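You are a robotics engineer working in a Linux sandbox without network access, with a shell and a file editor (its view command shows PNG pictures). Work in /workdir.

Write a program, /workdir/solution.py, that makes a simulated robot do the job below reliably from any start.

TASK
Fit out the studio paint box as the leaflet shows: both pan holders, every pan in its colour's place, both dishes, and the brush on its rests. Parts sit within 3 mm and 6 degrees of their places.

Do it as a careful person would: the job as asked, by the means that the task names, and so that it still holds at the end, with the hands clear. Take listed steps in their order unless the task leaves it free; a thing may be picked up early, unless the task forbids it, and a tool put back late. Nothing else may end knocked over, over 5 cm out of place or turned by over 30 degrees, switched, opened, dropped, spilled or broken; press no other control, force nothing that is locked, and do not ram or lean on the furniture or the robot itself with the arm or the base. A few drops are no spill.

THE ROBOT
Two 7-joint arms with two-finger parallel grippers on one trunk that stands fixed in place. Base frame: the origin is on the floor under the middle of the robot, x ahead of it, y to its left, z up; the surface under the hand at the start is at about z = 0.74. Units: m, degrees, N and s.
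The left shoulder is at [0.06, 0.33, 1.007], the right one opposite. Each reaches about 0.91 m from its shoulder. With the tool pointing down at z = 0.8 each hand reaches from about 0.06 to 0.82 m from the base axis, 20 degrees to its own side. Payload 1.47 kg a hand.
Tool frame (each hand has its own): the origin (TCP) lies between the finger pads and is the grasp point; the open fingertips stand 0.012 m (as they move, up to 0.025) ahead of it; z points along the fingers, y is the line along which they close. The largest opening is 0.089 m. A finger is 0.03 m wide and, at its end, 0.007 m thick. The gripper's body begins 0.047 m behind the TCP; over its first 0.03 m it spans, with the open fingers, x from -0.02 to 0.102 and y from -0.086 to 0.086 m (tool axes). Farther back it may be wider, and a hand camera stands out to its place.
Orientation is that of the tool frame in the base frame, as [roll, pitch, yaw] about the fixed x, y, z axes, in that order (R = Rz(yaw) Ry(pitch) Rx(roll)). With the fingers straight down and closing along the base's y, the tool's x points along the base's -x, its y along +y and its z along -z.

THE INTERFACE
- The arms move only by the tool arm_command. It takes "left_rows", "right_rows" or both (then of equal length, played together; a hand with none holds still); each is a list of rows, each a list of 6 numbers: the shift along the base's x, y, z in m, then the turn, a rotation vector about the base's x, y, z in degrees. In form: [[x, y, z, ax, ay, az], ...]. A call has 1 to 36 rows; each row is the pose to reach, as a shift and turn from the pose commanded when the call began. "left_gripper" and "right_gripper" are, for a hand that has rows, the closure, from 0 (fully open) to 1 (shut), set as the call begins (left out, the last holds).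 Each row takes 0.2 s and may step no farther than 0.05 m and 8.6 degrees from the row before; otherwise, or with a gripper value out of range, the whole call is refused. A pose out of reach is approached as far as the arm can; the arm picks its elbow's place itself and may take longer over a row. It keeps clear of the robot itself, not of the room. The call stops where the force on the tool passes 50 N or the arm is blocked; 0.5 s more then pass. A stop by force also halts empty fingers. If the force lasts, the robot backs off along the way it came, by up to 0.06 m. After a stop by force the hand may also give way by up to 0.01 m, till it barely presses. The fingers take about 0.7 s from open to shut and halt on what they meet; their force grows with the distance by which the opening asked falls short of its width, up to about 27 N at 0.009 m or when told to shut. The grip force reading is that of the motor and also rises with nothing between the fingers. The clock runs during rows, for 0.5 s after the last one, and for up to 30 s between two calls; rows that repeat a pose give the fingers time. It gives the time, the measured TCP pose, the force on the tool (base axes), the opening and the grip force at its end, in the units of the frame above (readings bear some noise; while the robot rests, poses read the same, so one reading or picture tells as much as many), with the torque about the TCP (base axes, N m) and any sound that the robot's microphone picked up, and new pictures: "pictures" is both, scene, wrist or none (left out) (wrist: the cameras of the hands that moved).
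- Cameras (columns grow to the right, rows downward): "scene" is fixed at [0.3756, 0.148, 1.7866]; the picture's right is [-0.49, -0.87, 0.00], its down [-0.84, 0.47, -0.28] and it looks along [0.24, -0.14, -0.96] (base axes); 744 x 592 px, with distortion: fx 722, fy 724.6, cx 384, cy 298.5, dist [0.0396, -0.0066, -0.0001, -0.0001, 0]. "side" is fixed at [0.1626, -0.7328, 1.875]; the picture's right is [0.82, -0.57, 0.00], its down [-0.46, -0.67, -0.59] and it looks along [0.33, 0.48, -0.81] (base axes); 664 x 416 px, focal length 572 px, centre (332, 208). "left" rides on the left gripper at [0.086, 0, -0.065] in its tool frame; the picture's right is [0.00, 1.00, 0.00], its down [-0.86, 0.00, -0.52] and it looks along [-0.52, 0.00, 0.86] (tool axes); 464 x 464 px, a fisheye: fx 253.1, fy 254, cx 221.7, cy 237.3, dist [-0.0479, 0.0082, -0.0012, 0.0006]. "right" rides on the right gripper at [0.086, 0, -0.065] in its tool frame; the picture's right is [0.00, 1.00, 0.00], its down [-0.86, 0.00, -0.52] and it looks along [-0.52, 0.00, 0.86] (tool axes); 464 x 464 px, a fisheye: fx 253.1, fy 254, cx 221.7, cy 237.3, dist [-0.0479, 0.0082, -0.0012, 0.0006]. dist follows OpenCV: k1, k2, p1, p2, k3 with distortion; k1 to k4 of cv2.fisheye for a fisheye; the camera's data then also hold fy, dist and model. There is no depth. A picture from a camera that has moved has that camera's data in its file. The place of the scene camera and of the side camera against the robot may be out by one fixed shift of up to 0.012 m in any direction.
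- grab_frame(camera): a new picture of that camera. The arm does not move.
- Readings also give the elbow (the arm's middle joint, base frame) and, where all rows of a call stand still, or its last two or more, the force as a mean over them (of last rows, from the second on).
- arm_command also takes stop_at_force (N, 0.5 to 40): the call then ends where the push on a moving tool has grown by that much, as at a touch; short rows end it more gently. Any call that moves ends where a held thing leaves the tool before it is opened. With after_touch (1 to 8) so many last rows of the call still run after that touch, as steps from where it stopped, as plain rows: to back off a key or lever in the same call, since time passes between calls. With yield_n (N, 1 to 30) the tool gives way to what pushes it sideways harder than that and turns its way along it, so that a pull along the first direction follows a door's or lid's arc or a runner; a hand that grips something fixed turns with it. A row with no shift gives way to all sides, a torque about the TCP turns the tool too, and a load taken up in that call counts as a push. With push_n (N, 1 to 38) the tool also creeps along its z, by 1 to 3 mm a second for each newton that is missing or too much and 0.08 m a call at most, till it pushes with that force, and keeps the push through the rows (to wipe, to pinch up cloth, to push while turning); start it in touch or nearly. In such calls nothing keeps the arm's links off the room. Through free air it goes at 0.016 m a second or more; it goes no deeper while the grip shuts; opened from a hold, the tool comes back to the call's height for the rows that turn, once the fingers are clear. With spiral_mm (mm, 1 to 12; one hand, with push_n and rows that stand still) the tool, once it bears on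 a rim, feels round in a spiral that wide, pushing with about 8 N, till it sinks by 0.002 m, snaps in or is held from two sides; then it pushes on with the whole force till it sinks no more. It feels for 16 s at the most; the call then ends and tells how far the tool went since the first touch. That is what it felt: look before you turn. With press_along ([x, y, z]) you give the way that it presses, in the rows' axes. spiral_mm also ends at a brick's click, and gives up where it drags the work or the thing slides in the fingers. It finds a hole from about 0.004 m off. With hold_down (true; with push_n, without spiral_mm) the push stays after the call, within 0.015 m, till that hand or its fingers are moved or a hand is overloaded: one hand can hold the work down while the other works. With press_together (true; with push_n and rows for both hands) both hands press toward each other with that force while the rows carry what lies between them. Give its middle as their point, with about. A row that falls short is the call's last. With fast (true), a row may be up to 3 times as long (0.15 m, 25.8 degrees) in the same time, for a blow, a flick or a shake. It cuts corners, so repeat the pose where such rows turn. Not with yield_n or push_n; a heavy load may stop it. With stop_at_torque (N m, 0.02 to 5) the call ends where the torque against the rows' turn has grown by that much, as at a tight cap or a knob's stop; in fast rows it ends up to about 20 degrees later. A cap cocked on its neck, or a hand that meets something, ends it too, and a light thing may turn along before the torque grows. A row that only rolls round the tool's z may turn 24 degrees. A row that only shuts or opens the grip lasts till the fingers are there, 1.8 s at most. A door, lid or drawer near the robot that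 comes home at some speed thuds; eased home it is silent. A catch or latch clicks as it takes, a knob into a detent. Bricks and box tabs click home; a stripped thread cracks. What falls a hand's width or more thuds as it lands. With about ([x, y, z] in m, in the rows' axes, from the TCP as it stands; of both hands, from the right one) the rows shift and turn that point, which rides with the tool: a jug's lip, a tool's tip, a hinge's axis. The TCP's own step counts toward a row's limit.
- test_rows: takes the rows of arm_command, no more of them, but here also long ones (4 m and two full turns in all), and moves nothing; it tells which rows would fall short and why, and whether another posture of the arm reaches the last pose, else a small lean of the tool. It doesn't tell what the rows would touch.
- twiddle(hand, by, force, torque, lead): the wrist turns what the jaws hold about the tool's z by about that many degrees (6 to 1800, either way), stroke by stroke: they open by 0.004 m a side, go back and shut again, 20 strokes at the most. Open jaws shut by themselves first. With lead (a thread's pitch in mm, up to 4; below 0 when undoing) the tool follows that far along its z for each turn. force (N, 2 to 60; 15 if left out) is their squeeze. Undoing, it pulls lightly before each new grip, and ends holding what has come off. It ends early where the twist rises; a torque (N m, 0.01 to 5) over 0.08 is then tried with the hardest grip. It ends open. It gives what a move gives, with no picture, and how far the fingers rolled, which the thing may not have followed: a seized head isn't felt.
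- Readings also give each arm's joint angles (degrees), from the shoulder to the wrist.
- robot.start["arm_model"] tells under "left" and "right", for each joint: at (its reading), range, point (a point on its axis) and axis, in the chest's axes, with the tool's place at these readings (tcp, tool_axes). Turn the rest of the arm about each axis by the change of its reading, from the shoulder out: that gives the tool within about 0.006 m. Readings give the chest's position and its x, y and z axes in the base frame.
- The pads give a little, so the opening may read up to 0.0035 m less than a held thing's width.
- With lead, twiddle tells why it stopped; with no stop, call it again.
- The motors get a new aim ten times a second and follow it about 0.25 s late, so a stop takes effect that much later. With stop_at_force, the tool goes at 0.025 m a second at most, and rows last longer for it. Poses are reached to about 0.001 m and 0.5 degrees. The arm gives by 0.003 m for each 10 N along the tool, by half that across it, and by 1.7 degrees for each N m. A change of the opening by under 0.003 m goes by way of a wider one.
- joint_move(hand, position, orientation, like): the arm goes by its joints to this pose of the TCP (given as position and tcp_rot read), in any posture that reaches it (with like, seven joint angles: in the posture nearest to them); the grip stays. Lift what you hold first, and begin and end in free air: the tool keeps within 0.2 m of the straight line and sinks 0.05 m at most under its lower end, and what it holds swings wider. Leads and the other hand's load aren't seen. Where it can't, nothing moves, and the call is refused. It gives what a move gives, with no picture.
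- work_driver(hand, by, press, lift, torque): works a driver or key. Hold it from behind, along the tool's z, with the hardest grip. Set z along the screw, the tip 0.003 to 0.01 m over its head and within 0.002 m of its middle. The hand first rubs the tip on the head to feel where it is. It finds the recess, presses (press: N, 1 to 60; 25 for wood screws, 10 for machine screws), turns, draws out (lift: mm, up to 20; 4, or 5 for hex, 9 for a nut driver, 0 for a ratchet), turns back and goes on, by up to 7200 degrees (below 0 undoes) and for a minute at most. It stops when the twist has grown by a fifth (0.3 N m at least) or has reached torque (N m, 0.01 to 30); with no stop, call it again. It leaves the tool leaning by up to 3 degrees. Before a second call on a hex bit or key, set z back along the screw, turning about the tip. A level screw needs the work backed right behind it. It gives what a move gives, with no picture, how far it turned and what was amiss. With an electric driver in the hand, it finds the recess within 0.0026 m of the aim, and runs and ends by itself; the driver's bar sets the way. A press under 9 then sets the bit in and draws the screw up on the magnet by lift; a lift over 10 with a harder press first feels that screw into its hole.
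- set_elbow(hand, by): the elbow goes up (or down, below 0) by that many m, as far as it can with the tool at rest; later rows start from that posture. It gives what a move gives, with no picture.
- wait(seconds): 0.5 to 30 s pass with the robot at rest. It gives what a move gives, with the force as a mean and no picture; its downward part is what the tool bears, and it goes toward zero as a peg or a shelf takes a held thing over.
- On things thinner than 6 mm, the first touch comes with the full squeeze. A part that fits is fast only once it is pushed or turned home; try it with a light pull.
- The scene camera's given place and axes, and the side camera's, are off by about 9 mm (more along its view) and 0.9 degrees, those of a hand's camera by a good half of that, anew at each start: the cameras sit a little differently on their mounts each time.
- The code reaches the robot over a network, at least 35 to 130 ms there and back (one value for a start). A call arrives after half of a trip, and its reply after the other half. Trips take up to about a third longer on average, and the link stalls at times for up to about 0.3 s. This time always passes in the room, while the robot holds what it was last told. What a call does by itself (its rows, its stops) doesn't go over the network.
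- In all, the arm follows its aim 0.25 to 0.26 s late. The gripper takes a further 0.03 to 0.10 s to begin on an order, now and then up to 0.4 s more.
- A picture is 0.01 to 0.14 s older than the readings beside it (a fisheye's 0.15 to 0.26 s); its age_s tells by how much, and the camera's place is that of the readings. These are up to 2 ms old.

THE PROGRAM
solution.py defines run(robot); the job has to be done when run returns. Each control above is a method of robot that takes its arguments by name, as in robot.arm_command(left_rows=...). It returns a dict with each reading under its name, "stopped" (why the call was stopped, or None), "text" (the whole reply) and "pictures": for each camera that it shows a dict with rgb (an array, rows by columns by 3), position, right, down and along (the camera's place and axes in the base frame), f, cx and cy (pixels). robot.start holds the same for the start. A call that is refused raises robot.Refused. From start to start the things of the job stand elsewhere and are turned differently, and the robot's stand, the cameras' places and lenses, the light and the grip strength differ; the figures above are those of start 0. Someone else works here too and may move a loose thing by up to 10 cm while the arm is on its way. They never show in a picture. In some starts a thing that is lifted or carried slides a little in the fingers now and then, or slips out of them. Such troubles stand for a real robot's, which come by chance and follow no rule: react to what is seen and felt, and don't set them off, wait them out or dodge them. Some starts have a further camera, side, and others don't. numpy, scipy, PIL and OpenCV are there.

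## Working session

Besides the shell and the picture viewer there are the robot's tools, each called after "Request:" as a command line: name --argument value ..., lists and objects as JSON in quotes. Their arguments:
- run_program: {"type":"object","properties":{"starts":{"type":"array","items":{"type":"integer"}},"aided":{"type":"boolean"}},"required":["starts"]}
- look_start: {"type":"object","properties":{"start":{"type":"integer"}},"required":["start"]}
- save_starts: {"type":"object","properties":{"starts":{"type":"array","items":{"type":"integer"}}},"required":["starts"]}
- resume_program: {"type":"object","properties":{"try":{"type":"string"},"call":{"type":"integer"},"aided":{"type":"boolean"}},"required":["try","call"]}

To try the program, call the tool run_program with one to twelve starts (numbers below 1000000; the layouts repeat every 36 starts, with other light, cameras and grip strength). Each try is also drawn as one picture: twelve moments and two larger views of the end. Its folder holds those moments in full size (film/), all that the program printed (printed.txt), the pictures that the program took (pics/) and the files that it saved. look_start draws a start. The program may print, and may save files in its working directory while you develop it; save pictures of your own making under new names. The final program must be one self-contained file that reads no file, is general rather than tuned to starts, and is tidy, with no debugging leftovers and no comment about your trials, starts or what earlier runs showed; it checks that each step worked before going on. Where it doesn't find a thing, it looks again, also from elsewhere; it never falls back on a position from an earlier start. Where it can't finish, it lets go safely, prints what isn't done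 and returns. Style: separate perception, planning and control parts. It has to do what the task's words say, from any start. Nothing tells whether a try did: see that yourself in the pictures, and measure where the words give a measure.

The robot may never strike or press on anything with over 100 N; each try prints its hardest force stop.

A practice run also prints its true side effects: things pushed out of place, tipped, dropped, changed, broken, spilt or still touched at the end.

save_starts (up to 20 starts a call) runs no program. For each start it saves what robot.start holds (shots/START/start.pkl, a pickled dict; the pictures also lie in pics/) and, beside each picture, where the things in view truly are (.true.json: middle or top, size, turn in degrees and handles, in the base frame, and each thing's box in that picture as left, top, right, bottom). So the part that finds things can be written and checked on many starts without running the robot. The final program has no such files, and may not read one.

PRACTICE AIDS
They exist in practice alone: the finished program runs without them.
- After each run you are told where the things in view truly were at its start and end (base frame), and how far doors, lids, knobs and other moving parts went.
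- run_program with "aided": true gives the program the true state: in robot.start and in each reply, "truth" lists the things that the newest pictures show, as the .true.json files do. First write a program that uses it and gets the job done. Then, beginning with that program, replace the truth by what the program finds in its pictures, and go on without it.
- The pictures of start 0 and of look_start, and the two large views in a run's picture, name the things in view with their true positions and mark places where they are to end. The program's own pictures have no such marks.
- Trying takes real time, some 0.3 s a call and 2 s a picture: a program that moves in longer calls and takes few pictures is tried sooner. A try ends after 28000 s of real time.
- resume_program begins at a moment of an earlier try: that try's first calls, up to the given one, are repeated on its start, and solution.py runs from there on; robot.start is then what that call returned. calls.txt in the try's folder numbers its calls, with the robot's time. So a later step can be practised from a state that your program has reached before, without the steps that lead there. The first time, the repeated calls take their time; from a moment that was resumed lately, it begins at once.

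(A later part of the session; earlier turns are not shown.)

View /workdir/v/a.png

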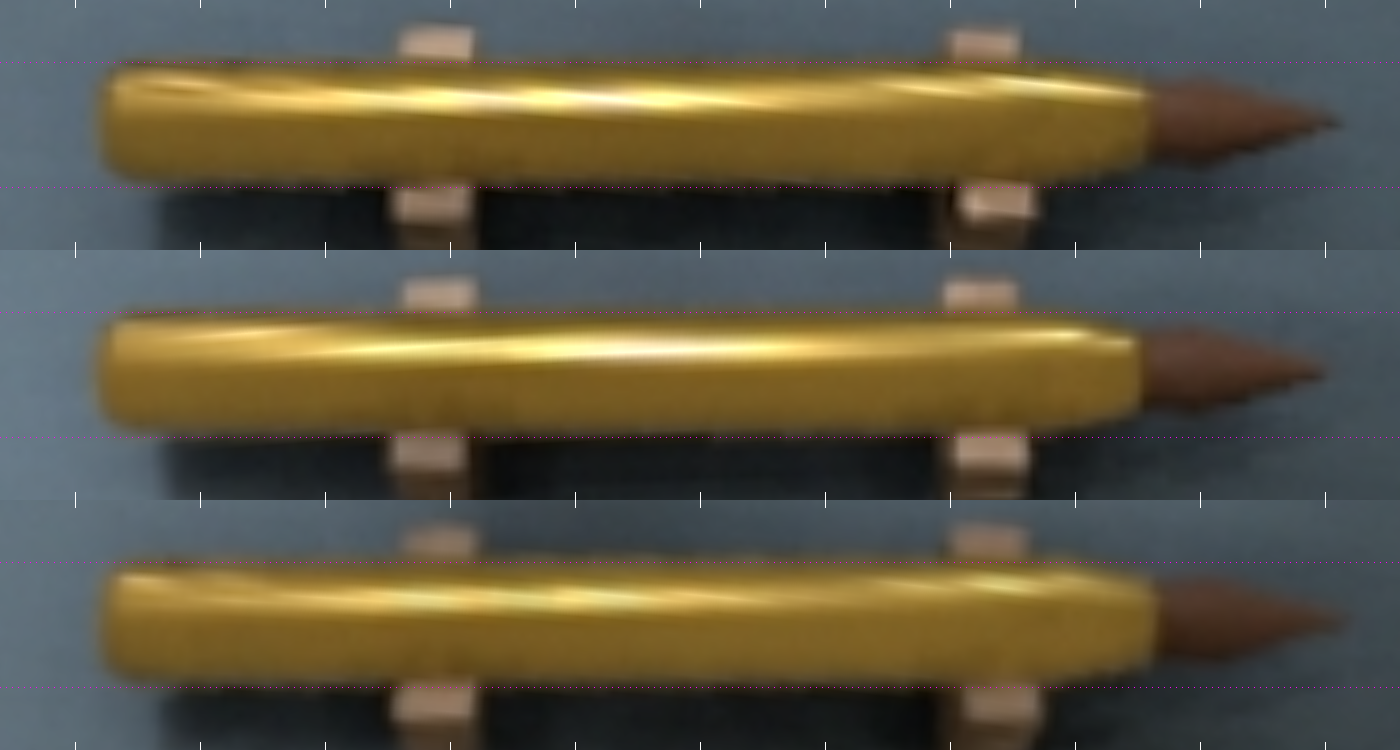

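```bash
cd /workdir && ls && wc -l src/*.py
```

```text
data
dev
pics
runs
shots
solution.py
src
start0
v
  203 src/00_head.py
   38 src/10_hand.py
  251 src/12_shapes.py
   89 src/20_camera.py
  197 src/22_fit.py
  202 src/24_find.py
  109 src/26_pans.py
  214 src/28_scene.py
   87 src/30_reach.py
   81 src/32_grips.py
  168 src/34_plan.py
   86 src/40_control.py
  287 src/50_job.py
 2012 total
```

```bash
cd /workdir && cat src/00_head.py src/10_hand.py src/12_shapes.py
```

```text
"""Fit out the studio paint box as its leaflet shows.

The file has five parts: the known shapes, perception (pictures to poses), planning (poses to
grasps and paths), control (paths to robot calls) and the job itself. Lengths are in metres and
angles in degrees; a pose is a 4 x 4 matrix, or a stack of them.
"""
import functools
import itertools
from collections import Counter
from dataclasses import dataclass, field, replace

import cv2
import numpy as np
from scipy.optimize import linear_sum_assignment
from scipy.spatial.transform import Rotation

MM = 1e-3
UP = np.array([0.0, 0.0, 1.0])
SIDES = ("left", "right")


# ----------------------------------------------------------------------------------------------
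# Geometry
# ----------------------------------------------------------------------------------------------

def unit(v):
    v = np.asarray(v, float)
    return v / (np.linalg.norm(v, axis=-1, keepdims=True) + 1e-12)


def dot(a, b):
    return np.sum(a * b, axis=-1)


def wrap(angle, period=360.0):
    return (angle + period / 2) % period - period / 2


def pose(position=(0, 0, 0), turn=(0, 0, 0)):
    """The pose with this position and this rotation vector; both may be stacked."""
    position, turn = np.broadcast_arrays(np.asarray(position, float), np.asarray(turn, float))
    out = np.zeros(position.shape[:-1] + (4, 4))
    matrices = Rotation.from_rotvec(np.radians(turn).reshape(-1, 3)).as_matrix()
    out[..., :3, :3] = matrices.reshape(turn.shape + (3,))
    out[..., :3, 3] = position
    out[..., 3, 3] = 1
    return out


def spin(axis, angle):
    """A turn about the x, y or z axis (0, 1, 2)."""
    return pose(turn=np.multiply.outer(angle, np.eye(3)[axis]))


def level(x, y, z, yaw=0.0):
    return pose(np.stack(np.broadcast_arrays(x, y, z), -1), np.multiply.outer(yaw, UP))


def inverse(frame):
    return np.linalg.inv(frame)


def origin(frame):
    return frame[..., :3, 3]


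def turn_of(frame):
    """The rotation vector of a pose."""
    vectors = Rotation.from_matrix(frame[..., :3, :3].reshape(-1, 3, 3)).as_rotvec()
    return np.degrees(vectors).reshape(frame.shape[:-2] + (3,))


def yaw_of(frame):
    return np.degrees(np.arctan2(frame[..., 1, 0], frame[..., 0, 0]))


def lean_of(frame):
    """How far a pose's z axis is from upright."""
    return np.degrees(np.arccos(np.clip(frame[..., 2, 2], -1, 1)))


def rotate(frame, vectors):
    return vectors @ np.swapaxes(frame[..., :3, :3], -1, -2)


def transform(frame, points):
    return rotate(frame, points) + frame[..., None, :3, 3]


def nudge(frame, shift=(0, 0, 0), turn=(0, 0, 0)):
    """A pose shifted, and turned about its own origin, along the base's axes."""
    out = pose(turn=turn) @ frame
    position = origin(frame) + np.asarray(shift, float)
    out = np.broadcast_to(out, np.broadcast_shapes(out.shape, position.shape[:-1] + (4, 4))).copy()
    out[..., :3, 3] = position
    return out


def step_between(a, b):
    """The shift and the turn that nudge the pose a to b."""
    return origin(b) - origin(a), turn_of(b @ inverse(a))


def turn_between(a, b):
    """The shortest rotation vector that takes the unit vector a to b."""
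    axis = np.cross(a, b)
    return unit(axis) * np.degrees(np.arctan2(np.linalg.norm(axis, axis=-1), dot(a, b)))[..., None]


def grid(*values):
    """One flat array per argument, together running through every combination."""
    return [g.ravel() for g in np.meshgrid(*values, indexing="ij")]


CORNERS = np.array(list(itertools.product((-1.0, 1.0), repeat=3)))


class Solids:
    """A set of oriented blocks, for tests of clearance and of sight."""

    def __init__(self, frames=(), halves=()):
        self.frames = np.asarray(frames, float).reshape(-1, 4, 4)
        self.halves = np.asarray(halves, float).reshape(-1, 3)

    @classmethod
    def spanning(cls, *spans):
        """Blocks along the axes, each given as x0, x1, y0, y1, z0, z1 in mm."""
        spans = np.array(spans, float).reshape(-1, 3, 2) * MM
        return cls(pose(spans.mean(2)), np.ptp(spans, axis=2) / 2)

    @classmethod
    def join(cls, sets):
        sets = [cls()] + list(sets)
        return cls(np.concatenate([s.frames for s in sets]), np.concatenate([s.halves for s in sets]))

    def __len__(self):
        return len(self.halves)

    def __getitem__(self, index):
        return Solids(self.frames[index], self.halves[index])

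    def at(self, frame):
        return Solids(frame @ self.frames, self.halves)

    def grown(self, margin):
        return Solids(self.frames, np.maximum(self.halves + margin, 1e-5))

    def corners(self):
        return transform(self.frames, CORNERS * self.halves[:, None])

    def _local(self, points):
        return (points[..., None, :, :] - origin(self.frames)[:, None]) @ self.frames[:, :3, :3]

    def distances(self, points):
        """From each block (rows) to each point (columns)."""
        outside = np.abs(self._local(np.reshape(points, (-1, 3)))) - self.halves[:, None]
        return np.linalg.norm(np.maximum(outside, 0), axis=-1)

    def near(self, points, radius):
        return self[self.distances(points).min(1, initial=np.inf) < radius]

    def _entries(self, starts, ends):
        """For each line, the share of its length at which it first enters a block."""
        start = self._local(starts)
        span = self._local(ends) - start + 1e-12
        a, b = (-self.halves[:, None] - start) / span, (self.halves[:, None] - start) / span
        enter, leave = np.minimum(a, b).max(-1), np.maximum(a, b).min(-1)
        return np.where((enter < leave) & (leave > 0), enter, np.inf).min(0, initial=np.inf)

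    def hide(self, eye, points):
        """Which points lie behind or inside a block, seen from the eye."""
        return self._entries(eye[None], points) < 1

    def top(self, points):
        """The height of the highest block over or under each point."""
        ground = np.reshape(points, (-1, 3)) * [1, 1, 0]
        return 2 - self._entries(ground + 2 * UP, ground + UP)

    def clearance(self, movers, frames, limit=20 * MM):
        """The least gap to the blocks `movers` at each of these poses (below 0: overlap)."""
        placed = (frames.reshape(-1, 1, 4, 4) @ movers.frames).reshape(-1, 4, 4)
        halves = np.tile(movers.halves, (len(placed) // len(movers), 1))
        close = self.distances(origin(placed)) < np.linalg.norm(halves, axis=1) + limit
        i, j = np.nonzero(close)
        gaps = np.full(len(placed), limit)
        np.minimum.at(gaps, j, block_gaps(self.frames[i], self.halves[i], placed[j], halves[j]))
        return gaps.reshape(frames.shape[:-2] + (len(movers),)).min(-1)


def block_gaps(frames_a, halves_a, frames_b, halves_b):
    """The widest gap along any separating axis, for pairs of blocks."""
    to_a = np.swapaxes(frames_a[:, :3, :3], 1, 2)
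    turn = to_a @ frames_b[:, :3, :3]
    shift = (to_a @ (origin(frames_b) - origin(frames_a))[..., None])[..., 0]
    own, other = np.broadcast_to(np.eye(3), turn.shape), np.swapaxes(turn, 1, 2)
    crossed = np.cross(own[:, :, None], other[:, None]).reshape(-1, 9, 3)
    axes = np.concatenate([own, other, crossed], 1)
    length = np.linalg.norm(axes, axis=2)
    gaps = (np.abs(dot(axes, shift[:, None])) - dot(np.abs(axes), halves_a[:, None])
            - dot(np.abs(axes @ turn), halves_b[:, None]))
    return np.where(length > 0.05, gaps / np.maximum(length, 0.05), -np.inf).max(1, initial=-np.inf)


# ----------------------------------------------------------------------------------------------
# Known shapes: the hand
# ----------------------------------------------------------------------------------------------

OPENINGS = np.array([0, 17.9, 30.5, 44.5, 62, 89]) * MM
CLOSURES = np.array([1, 0.8, 0.65, 0.5, 0.3, 0])
TIP_REACHES = np.array([24.4, 25.5, 25.0, 23.6, 20.6, 12.5]) * MM
PAD_HALF_WIDTH = 15 * MM

HAND_BODY = Solids.spanning((-25, 25, -55, 55, -90, -47), (-38, 38, -55, 55, -140, -90),
                            (-58, -32, -17, 17, -125, -78), (-48, 48, -48, 48, -270, -140))
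HAND_CAMERA = Solids.spanning((72, 110, -17, 17, -100, -61), (20, 80, -25, 25, -105, -68))


def closure_for(opening):
    return float(np.interp(opening, OPENINGS, CLOSURES))


def tip_reach(opening):
    """How far the fingertips stand ahead of the TCP."""
    return np.interp(opening, OPENINGS, TIP_REACHES)


def finger_solids(opening, widest=None):
    """Both fingers in the tool frame; with `widest`, the room they sweep in opening to that."""
    widest = opening if widest is None else widest
    inner, outer = opening / MM / 2, widest / MM / 2
    tip = max(tip_reach(opening), tip_reach(widest)) / MM
    finger = [(-15, 15, inner, outer + 7, tip - 40, tip), (-8, 8, inner, outer + 13.5, tip - 40, tip - 7),
              (-13, 13, inner, outer + 30, tip - 53, tip - 38),
              (-13, 13, inner, min(outer + 52, 86), tip - 75, tip - 50)]
    return Solids.spanning(*finger, *[(x0, x1, -y1, -y0, z0, z1) for x0, x1, y0, y1, z0, z1 in finger])


def hand_solids(opening, widest=None):
    return Solids.join([finger_solids(opening, widest), HAND_BODY, HAND_CAMERA])


# ----------------------------------------------------------------------------------------------
# Known shapes: the kit and its surroundings (drawn in mm)
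# ----------------------------------------------------------------------------------------------

@dataclass(eq=False)
class Edges:
    """Short straight pieces of a shape's edges.

    Each has two ends, the normals of the faces on its left and right, and a sign: 1 if the left
    face looks lighter than what lies beyond the edge, -1 if darker, 0 if it may be either.
    `channels` mixes the colours in which that is judged. The edges of a `turned` shape are its
    outline, which faces the eye from any side of its x axis.
    """
    ends: np.ndarray
    faces: np.ndarray
    signs: np.ndarray
    channels: np.ndarray = field(default_factory=lambda: np.eye(3, dtype=np.float32))
    turned: bool = False

    @classmethod
    def join(cls, *sets):
        return cls(*(np.concatenate([getattr(s, key) for s in sets]) for key in ("ends", "faces", "signs")))

    @classmethod
    def outline(cls, corners, z, sign=0, hole=False):
        """The border of a face that looks up; its corners run anticlockwise."""
        points = np.c_[corners[::-1] if hole else corners, np.full(len(corners), z)] * MM
        ends = np.stack([points, np.roll(points, -1, 0)], 1)
        walls = np.cross(unit(ends[:, 1] - ends[:, 0]), UP)
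        return cls(ends, np.stack([np.broadcast_to(UP, walls.shape), walls], 1), np.full(len(ends), sign))

    @classmethod
    def block(cls, size):
        ends, faces = [], []
        for a, b in itertools.combinations(CORNERS, 2):
            if np.sum(a != b) == 1:
                ends.append(np.array([a, b]) * size / 2 * MM)
                faces.append(np.diag(a)[a == b])
        return cls(np.array(ends), np.array(faces), np.zeros(len(ends)))

    def at(self, frame):
        return replace(self, ends=transform(frame, self.ends), faces=rotate(frame, self.faces))

    def split(self, length):
        """The same edges in pieces of about this length."""
        counts = np.maximum(np.round(np.linalg.norm(self.ends[:, 1] - self.ends[:, 0], axis=1) / length), 1)
        index = np.repeat(np.arange(len(counts)), counts.astype(int))
        shares = np.concatenate([np.c_[np.arange(n), np.arange(n) + 1] / n for n in counts])[..., None]
        ends = self.ends[index, :1] * (1 - shares) + self.ends[index, 1:] * shares
        return replace(self, ends=ends, faces=self.faces[index], signs=self.signs[index])

    def facing(self, frames, eye):
        """The poses at which to draw these edges for an eye."""
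        if not self.turned:
            return frames
        sight = ((eye - origin(frames))[..., None, :] @ frames[..., :3, :3])[..., 0, :]
        return frames @ spin(0, np.degrees(np.arctan2(-sight[..., 1], sight[..., 2])))


def rectangle(length, width, x=0.0, y=0.0):
    return np.array([[-1, -1], [1, -1], [1, 1], [-1, 1]]) * [length / 2, width / 2] + [x, y]


def circle(radius, x=0.0, y=0.0, count=20):
    angles = np.arange(count) * 2 * np.pi / count
    return np.c_[np.cos(angles), np.sin(angles)] * radius * (1 + 3.3 / count ** 2) + [x, y]


@dataclass(eq=False)
class Shape:
    """What is known of a kind of thing.

    `size` is that of its main body, centred on its origin. It looks the same after a turn by `period`.
    """
    name: str
    size: np.ndarray
    edges: Edges
    solids: Solids
    period: float = 180.0

    def __post_init__(self):
        self.size = np.array(self.size) * MM


class Face:
    """The face of a pan that looks up when the pan is turned by `lie`."""

    RIM = 1.3 * MM

    def __init__(self, shape, lie=(0, 0, 0)):
        self.shape, self.lie, self.painted = shape, pose(turn=lie), not any(lie)
        self.size = np.abs(self.lie[:3, :3]) @ shape.size
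        self.frame = inverse(self.lie) @ pose([0, 0, self.size[2] / 2])

    def probes(self, slack):
        """Its middle, then three rings of points: inside its border, on its rim and outside it."""
        along, side = grid([-0.85, -0.3, 0.3, 0.85], [-1, 1])
        lengthwise = np.r_[np.c_[along, 0 * side], np.c_[0 * side, along]]
        outward = np.r_[np.c_[0 * along, side], np.c_[side, 0 * along]]
        steps = (-self.RIM - slack, -0.4 * self.RIM, slack) if self.painted else (-slack, slack, slack)
        half = self.size[:2] / 2
        points = np.concatenate([[[0, 0]]] + [lengthwise * (half + steps[0]) + outward * (half + s) for s in steps])
        return np.c_[points, np.zeros(len(points))].astype(np.float32)

    @property
    def edges(self):
        length, width = self.size[:2] / MM
        outlines = [Edges.outline(rectangle(length, width), 0, sign=1)]
        if self.painted:
            outlines.append(Edges.outline(rectangle(length - 2 * self.RIM / MM, width - 2 * self.RIM / MM), 0, sign=-1))
        return Edges.join(*outlines).at(self.frame)


def pan_shape(name, width, length):
    edges = Edges.block(np.array([width, length, 10]))
    return Shape(name, (width, length, 10), edges,
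                 Solids.spanning((-width / 2, width / 2, -length / 2, length / 2, -5, 5)))


def pocket_places(count):
    return (np.arange(count) - (count - 1) / 2) * 186 / count


def holder_shape(name, pan, count):
    pocket, width = pan.size[:2] / MM + 1.6, pan.size[1] / MM + 8
    edges = Edges.join(Edges.outline(rectangle(200, width), 4, sign=1),
                       *[Edges.outline(rectangle(*pocket, x), 4, sign=1, hole=True) for x in pocket_places(count)])
    solids = Solids.spanning((-100, 100, -width / 2, width / 2, -4, 4),
                             (-100, -97, -8, 8, 4, 18), (97, 100, -8, 8, 4, 18))
    return Shape(name, (200, width, 8), edges.split(25 * MM), solids)


def dish_shape():
    edges = Edges.join(Edges.outline(circle(27), 9.5, sign=1), Edges.outline(circle(23.5), 10.5, sign=1, hole=True))
    bands = Solids.join([Solids.spanning((-27, 27, -7.3, 7.3, 2, 11), (-22, 22, -6, 6, -11, 2)).at(spin(2, angle))
                         for angle in range(0, 180, 30)])
    return Shape("dish", (54, 54, 22), edges, bands, period=1.0)


def brush_shape():
    corners = np.array([[-48, -5], [34.5, -5], [50, -0.5], [50, 0.5], [34.5, 5], [-48, 5]])
    golden = np.array([[1.0], [0.0], [-1.0]], np.float32)
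    edges = replace(Edges.outline(corners, 0, sign=1), channels=golden, turned=True).split(10 * MM)
    return Shape("brush", (96, 10, 10), edges, Solids.spanning((-48, 50, -5, 5, -5, 5)), period=360.0)


def rest_solids(y=0.0, z=0.0):
    """The two forks that bear the brush, standing at this height."""
    forks = [(x - 3, x + 3, y0, y1, z, z + height) for x in (-22, 22)
             for y0, y1, height in ((y - 8.5, y + 8.5, 6), (y - 8.5, y - 5.5, 12), (y + 5.5, y + 8.5, 12))]
    return Solids.spanning(*forks)


def box_shape():
    """The origin is the middle of the top face."""
    hollows = [rectangle(202, 40, 0, 56), rectangle(202, 29, 0, 5), circle(23, -83, -50), circle(23, 83, -50)]
    edges = Edges.join(Edges.outline(rectangle(232, 168), 0),
                       *[Edges.outline(h, 0, sign=1, hole=True) for h in hollows])
    solids = Solids.join([Solids.spanning((-116, 116, -84, 84, -18, 0)), rest_solids(-50)])
    return Shape("box", (232, 168, 18), edges.split(16 * MM), solids)


def leaflet_shape():
    """The origin is the middle of the lower edge; the board leans away along y."""
    edges = Edges.join(*[Edges.outline(rectangle(x1 - x0, y1 - y0, (x0 + x1) / 2, (y0 + y1) / 2), 0, sign=-1)
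                         for x0, x1, y0, y1 in LEAFLET_PANELS])
    solids = Solids.join([Solids.spanning((-211, 211, 6, 306, -8, 0)).at(LEAFLET_SLOPE),
                          Solids.spanning((-211, 211, 5, 175, 0, 5), (-2000, 2000, 175, 200, 0, 1000))])
    return Shape("leaflet", (420, 297, 0), edges.split(20 * MM).at(LEAFLET_SLOPE), solids)


LEAFLET_SLOPE = spin(0, 60)
LEAFLET_PANELS = ((57, 194.3, 21.3, 120.3), (-94, 43, 33.7, 120.3))
LEAFLET_PLAN_MIDDLE, LEAFLET_PLAN_SCALE = np.array([125.7, 70.8]), 0.592
LEAFLET_SHADE = 0.78

FULL_PAN, HALF_PAN = pan_shape("full pan", 19, 30), pan_shape("half pan", 16, 19)
FULL_HOLDER, HALF_HOLDER = holder_shape("full pan holder", FULL_PAN, 7), holder_shape("half pan holder", HALF_PAN, 8)
DISH, BRUSH, BOX, LEAFLET = dish_shape(), brush_shape(), box_shape(), leaflet_shape()
MAT = Shape("mat", (230, 230, 9), Edges.block(np.array([230, 230, 9])).split(20 * MM),
            Solids.spanning((-115, 115, -115, 115, -4.5, 4.5)))
STRIP = Shape("strip", (8, 86, 10), Edges.block(np.array([8, 86, 10])).split(20 * MM),
              Solids.spanning((-4, 4, -43, 43, -5, 5)))
CRADLE = Shape("cradle", (50, 17, 12), Edges.join(*[Edges.outline(rectangle(6, 17, x), 10) for x in (-22, 22)]),
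               rest_solids())
PANS, HOLDERS = (FULL_PAN, HALF_PAN), (FULL_HOLDER, HALF_HOLDER)
LIES = ((0, 0, 0), (0, 90, 0), (90, 0, 0), (0, -90, 0), (-90, 0, 0), (0, 180, 0))
FACES = [Face(shape, lie) for shape in PANS for lie in LIES[:3]]


@dataclass
class Row:
    """A holder, the pans that it takes, and where its slot lies across the box (mm)."""
    holder: Shape
    pan: Shape
    count: int
    y: float


ROWS = (Row(FULL_HOLDER, FULL_PAN, 7, 56), Row(HALF_HOLDER, HALF_PAN, 8, 5))


@dataclass(eq=False)
class Place:
    """Where a part belongs, in the box's frame; a pan's place also has its pocket's number and its holder's place."""
    name: str
    shape: Shape
    frame: np.ndarray
    step: int
    pocket: int = None
    within: "Place" = None


def kit_places():
    """Every part's place, with the leaflet's step that fills it."""
    places = []
    for step, row in enumerate(ROWS, 3):
        slot = Place(row.holder.name, row.holder, pose(np.array([0, row.y, 0]) * MM), 2)
        places += [slot] + [Place(f"{row.pan.name} {n + 1}", row.pan, pose(np.array([x, row.y, 5]) * MM), step, n, slot)
                            for n, x in enumerate(pocket_places(row.count))]
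    places += [Place(f"dish {n}", DISH, pose(np.array([x, -50, 7]) * MM), 5) for n, x in ((1, -83), (2, 83))]
    places.append(Place("brush", BRUSH, pose(np.array([0, -50, 11]) * MM), 5))
    return sorted(places, key=lambda place: place.step)


PLACES = kit_places()


@dataclass(eq=False)
class Thing:
    """A shape at a pose. A part that sits where it belongs has that `seat`; a pan has the `tint` that was seen."""
    shape: Shape
    frame: np.ndarray
    quality: float = 1.0
    tint: np.ndarray = None
    seat: Place = None
    inspected: bool = False

    @property
    def position(self):
        return origin(self.frame)

    @property
    def solids(self):
        return self.shape.solids.at(self.frame)

    @property
    def upright(self):
        return lean_of(self.frame) < 1
```

```bash
cd /workdir && cat src/20_camera.py src/22_fit.py
```

```text
# ----------------------------------------------------------------------------------------------
# Perception: the hand cameras
# ----------------------------------------------------------------------------------------------

class Camera:
    """A fisheye camera on a hand: its lens, its mount in the tool frame and its colour cast."""

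    FIELD = 58.0

    def __init__(self, data, tool):
        self.focal = np.array([data["f"], data["fy"]], np.float32)
        self.centre = np.array([data["cx"], data["cy"]], np.float32)
        self.bend = np.array(data["dist"], np.float32)
        self.shape = data["rgb"].shape[:2]
        frame = pose(data["position"])
        frame[:3, :3] = Rotation.from_matrix(np.c_[data["right"], data["down"], data["along"]]).as_matrix()
        self.mount = inverse(tool) @ frame
        self.balance = np.ones(3, np.float32)
        self._masks = {}

    def _stretch(self, angle):
        square = angle * angle
        k = self.bend
        return 1 + square * (k[0] + square * (k[1] + square * (k[2] + square * k[3])))

    def pixels(self, local):
        """Where points given in the camera's own frame appear."""
        radius = np.hypot(local[..., 0], local[..., 1]) + 1e-9
        angle = np.minimum(np.arctan2(radius, local[..., 2]), 1.5)
        return local[..., :2] * (angle * self._stretch(angle) / radius)[..., None] * self.focal + self.centre

    def rays(self, pixels):
        offset = (pixels - self.centre) / self.focal
        radius = np.linalg.norm(offset, axis=-1, keepdims=True) + 1e-9
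        angle = radius
        for _ in range(6):
            angle = radius / self._stretch(angle)
        return np.concatenate([offset / radius * np.sin(angle), np.cos(angle)], -1)

    def mask(self, opening):
        """1 where the picture shows the room, 0 at its rim and where the hand is in the way."""
        key = round(opening / MM)
        if key not in self._masks:
            rows, columns = self.shape
            rays = self.rays(np.stack(np.meshgrid(np.arange(0, columns, 2), np.arange(0, rows, 2)), -1) + 0.5)
            hand = Solids.join([finger_solids(opening).grown(0.8 * MM), HAND_BODY])
            hidden = hand.hide(origin(self.mount), transform(self.mount, rays.reshape(-1, 3)))
            free = ~hidden.reshape(rays.shape[:2]) & (rays[..., 2] > np.cos(np.radians(self.FIELD)))
            free = cv2.resize(free.astype(np.uint8), (columns, rows), interpolation=cv2.INTER_NEAREST)
            free = cv2.erode(free, np.ones((5, 5), np.uint8), borderValue=0)
            self._masks[key] = free.astype(np.float32)
        return self._masks[key]


def sample(image, pixels):
    """The image's values at these places, 0 outside it."""
    flat = np.ascontiguousarray(pixels, np.float32).reshape(-1, 2)
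    padded = np.zeros((len(flat) // 1024 + 1, 1024, 2), np.float32)
    padded.reshape(-1, 2)[:len(flat)] = flat
    values = cv2.remap(image, padded, None, cv2.INTER_LINEAR)
    return values.reshape((-1,) + image.shape[2:])[:len(flat)].reshape(pixels.shape[:-1] + image.shape[2:])


class Picture:
    """One picture of a hand camera, with the tool pose at which it was taken."""

    def __init__(self, camera, rgb, tool, opening):
        self.camera, self.rgb, self.tool, self.opening = camera, rgb, tool, opening

    @property
    def frame(self):
        return self.tool @ self.camera.mount

    @property
    def eye(self):
        return origin(self.frame)

    @property
    def image(self):
        return self.rgb * self.camera.balance

    def project(self, points):
        frame = self.frame.astype(points.dtype)
        return self.camera.pixels((points - origin(frame)) @ frame[:3, :3])

    def shows(self, pixels):
        return sample(self.camera.mask(self.opening), pixels) > 0.99


# ----------------------------------------------------------------------------------------------
# Perception: matching a shape's edges to pictures
# ----------------------------------------------------------------------------------------------

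FREE, LEVEL, SLIDING = [0, 1, 2, 3, 4, 5], [0, 1, 2, 5], [0, 1, 5]


def best_pictures(pictures, point, count, cover=Solids()):
    """The nearest pictures that show this point."""
    showing = [p for p in pictures if p.shows(p.project(point[None]))[0] and not cover.hide(p.eye, point[None])[0]]
    return sorted(showing, key=lambda p: np.linalg.norm(p.eye - point))[:count]


def draw_edges(edges, frames, picture):
    """For each pose and edge piece: its ends in the picture, and whether it shows as a clear edge."""
    to_camera = (inverse(picture.frame) @ edges.facing(frames, picture.eye)).astype(np.float32)
    local = transform(to_camera, edges.ends.reshape(-1, 3).astype(np.float32))
    pixels = picture.camera.pixels(local).reshape(len(frames), -1, 2, 2)
    eye = -(origin(to_camera)[:, None] @ to_camera[:, :3, :3])[:, 0]
    heights = eye @ edges.faces.reshape(-1, 3).T - dot(edges.faces, edges.ends[:, :1]).ravel()
    facing = heights.reshape(len(frames), -1, 2) / np.linalg.norm(eye, axis=1)[:, None, None]
    left, right = facing[..., 0], facing[..., 1]
    clear = np.where(edges.signs != 0, left > 0.2, np.maximum(left, right) > 0.15)
    return pixels, clear & picture.shows((pixels[:, :, 0] + pixels[:, :, 1]) / 2)


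def across(pixels):
    """The lengths of pieces in a picture, and the unit vectors to their left."""
    span = pixels[..., 1, :] - pixels[..., 0, :]
    length = np.hypot(span[..., 0], span[..., 1]) + 1e-6
    return length, span[..., ::-1] * np.array([1, -1], np.float32) / length[..., None]


def contrast(difference, signs):
    """The size of a colour difference, counting only channels that have the expected sign."""
    difference = np.where(signs[..., None] * difference < 0, 0, difference)
    return np.sqrt(np.einsum("...i,...i", difference, difference) / difference.shape[-1])


class Score:
    """Rates poses of a model by how well these pictures show it; `width` is the slack in pixels."""

    def __init__(self, pictures, width=1.35):
        self.pictures, self.width = pictures, width
        self.images = [self.prepare(p.image) for p in pictures]

    def best(self, model, frames, count):
        return frames[np.argsort(-self(model, frames))[:count]]

    def climb(self, model, frames, shift, turn, moves=FREE, rounds=6, count=40):
        """Improve each of these poses by random trials that grow finer; gives them and their scores, best first."""
        random = np.random.default_rng(0)
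        spread = np.isin(np.arange(6), moves) * np.repeat([shift, turn], 3)
        rows = np.arange(len(frames))
        for done in range(rounds):
            steps = random.normal(size=(len(frames), count, 6)) * spread * 0.3 ** (done / (rounds - 1))
            steps[:, 0] = 0
            trials = nudge(frames[:, None], steps[..., :3], steps[..., 3:])
            scores = self(model, trials)
            best = np.take_along_axis(steps, np.argsort(-scores, 1)[:, :4, None], 1).mean(1)
            trials[:, 0] = nudge(frames, best[:, :3], best[:, 3:])
            scores[:, 0] = self(model, trials[:, 0])
            frames, values = trials[rows, scores.argmax(1)], scores.max(1)
        order = np.argsort(-values)
        return frames[order], values[order]


class EdgeScore(Score):
    """The share of a shape's edges that lie on edges in the pictures."""

    FIRM = 0.12

    def prepare(self, image):
        return np.log(cv2.GaussianBlur(image, (0, 0), self.width * 0.55) + 0.1)

    def __call__(self, edges, frames):
        flat = frames.reshape(-1, 4, 4)
        found, sought = np.zeros(len(flat)), np.full(len(flat), 10.0)
        for picture, image in zip(self.pictures, self.images):
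            pixels, clear = draw_edges(edges, flat, picture)
            pose_index, piece = np.nonzero(clear)
            pixels = pixels[clear]
            length, left = across(pixels)
            difference = 0
            for share in (0.2, 0.5, 0.8):
                spot = pixels[:, 0] * share + pixels[:, 1] * (1 - share)
                difference += sample(image, spot + self.width * left) - sample(image, spot - self.width * left)
            strength = contrast(difference @ edges.channels / 3, edges.signs[piece].astype(np.float32)) ** 1.5
            found += np.bincount(pose_index, length * strength / (strength + self.FIRM ** 1.5), len(flat))
            sought += np.bincount(pose_index, length, len(flat))
        return (found / sought).reshape(frames.shape[:-2])


class FaceScore(Score):
    """How well a pan's face has the colour of its middle right up to its border, and no farther.

    The weakest of its four sides counts most, so that a piece of something longer rates low.
    """

    def prepare(self, image):
        return cv2.GaussianBlur(image, (0, 0), self.width * 0.3)

    def __call__(self, face, frames):
        def by_side(ring):
            return ring.reshape(-1, 2, 4, 2).mean(2).reshape(-1, 4)

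        flat = (frames @ face.frame).reshape(-1, 4, 4).astype(np.float32)
        total, weight = np.zeros((len(flat), 4)), 0.2
        for picture, image in zip(self.pictures, self.images):
            pixel = np.linalg.norm(picture.eye - origin(flat[0])) / picture.camera.focal[0]
            slack = max(self.width * pixel, (self.width - 0.7) * 1.2 * MM)
            pixels = picture.project(transform(flat, face.probes(slack)))
            colours, shown = sample(image, pixels), picture.shows(pixels)
            apart = colours[:, 1:] - colours[:, :1]
            inside, rim, outside = np.split(np.sqrt(np.einsum("...i,...i", apart, apart) / 3), 3, 1)
            step = np.maximum(np.maximum(rim, outside) - inside, 0)
            rating = 1.6 * by_side(step / (step + 0.3))
            if not face.painted:
                lighter = colours[:, :1].mean(2) / (by_side(colours[:, -16:].mean(2)).mean(1, keepdims=True) + 0.01)
                rating *= np.clip(1.5 - 5 * saturation(colours[:, :1]), 0, 1) * np.clip(5 * (lighter - 0.95), 0, 1)
            facing = dot(unit(picture.eye - origin(flat)), flat[:, :3, 2])
            share = np.clip(2 * facing - 0.5, 0, 1)[:, None] * shown[:, :1] * (by_side(shown[:, -16:]) == 1)
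            total, weight = total + share * rating, weight + share
        sides = total / weight
        return (0.6 * sides.mean(1) + 0.4 * sides.min(1)).reshape(frames.shape[:-2])


def saturation(colours):
    """How far colours are from the white of the pans."""
    return np.ptp(colours / np.float32([1, 1, 1.08]), axis=-1) / (colours.mean(-1) + 0.02)


def match_edges(edges, frame, picture, reach, cover):
    """Look across each edge piece for the edge in the picture: points, targets, directions, weights."""
    pixels, clear = (a[0] for a in draw_edges(edges, frame[None], picture))
    placed = edges.at(edges.facing(frame, picture.eye))
    points = placed.ends.mean(1)
    slant = dot(placed.faces, unit(picture.eye - points)[:, None]).min(1)
    clear &= ((edges.signs != 0) | (slant < 0) | (slant > 0.2)) & ~cover.hide(picture.eye, points)
    points, pixels, signs = points[clear], pixels[clear], edges.signs[clear]
    length, left = across(pixels)
    middle = picture.project(points)
    offsets = np.arange(-reach - 1, reach + 1.01, 0.25)
    spots = (middle[:, None, None] + left[:, None, None] * offsets[:, None, None]
             + (pixels[:, 1] - pixels[:, 0])[:, None, None] * np.linspace(-0.35, 0.35, 7)[:, None])
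    profile = sample(picture.image, spots).mean(2)
    slope = contrast((profile[:, 6:] - profile[:, :-6]) @ edges.channels, signs[:, None])
    offsets = offsets[3:-3]
    peaks = (slope[:, 1:-1] >= slope[:, :-2]) & (slope[:, 1:-1] > slope[:, 2:])
    index = np.argmax(peaks * slope[:, 1:-1] * np.exp(-0.5 * (offsets[1:-1] / reach) ** 2), 1) + 1
    rows = np.arange(len(index))
    before, top, after = slope[rows, index - 1], slope[rows, index], slope[rows, index + 1]
    offset = offsets[index] + 0.125 * np.clip((before - after) / (before - 2 * top + after - 1e-9), -1, 1)
    relative = top / (profile.mean((1, 2)) + 0.1)
    weights = peaks[rows, index - 1] * np.minimum(length / 10, 1.5) * relative ** 2 / (relative ** 2 + 0.1 ** 2)
    return points, middle + left * offset[:, None], left, weights


def fit(edges, frame, pictures, moves, reaches=(3, 2, 1.5), cover=Solids(), cameras=()):
    """Move a shape's edges until they meet those in the pictures; the mounts of `cameras` are fitted too.

    Gives the pose, and the share of the edges that were then found in place.
    """
    edges = edges.split(max(np.ptp(edges.ends, axis=(0, 1)).max() / 12, 6 * MM))
    scales = np.repeat([MM, 1.0], 3)
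    quality = 0.0
    for reach in reaches:
        matches = [match_edges(edges, frame, p, reach, cover) for p in pictures]
        weights = np.concatenate([np.zeros(0)] + [m[3] for m in matches])
        if weights.sum() < 2:
            return frame, 0.0
        mounts = [camera.mount for camera in cameras]

        def apply(change):
            step = np.zeros(6)
            step[moves] = change[:len(moves)]
            for camera, mount, part in zip(cameras, mounts, change[len(moves):].reshape(-1, 6) * scales):
                camera.mount = mount @ pose(part[:3], part[3:])
            return nudge(frame, step[:3] * MM, step[3:])

        def misses(change):
            motion = apply(change) @ inverse(frame)
            return np.concatenate([dot(p.project(transform(motion, points)) - targets, left)
                                   for p, (points, targets, left, _) in zip(pictures, matches)])

        count = len(moves) + 6 * len(cameras)
        start = misses(np.zeros(count))
        slopes = np.stack([(misses(0.1 * row) - start) / 0.1 for row in np.eye(count)], 1)
        change = np.zeros(count)
        for tolerance in reach * np.array([1, 0.5, 0.3, 0.25, 0.25]):
            trust = weights / (1 + ((start + slopes @ change) / tolerance) ** 2)
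            change = -np.linalg.solve(slopes.T * trust @ slopes + 0.02 * np.eye(count), slopes.T * trust @ start)
        found = (weights > 0.1) & (np.abs(start + slopes @ change) < 0.8)
        frame, quality = apply(change), found.mean()
    return frame, quality
```

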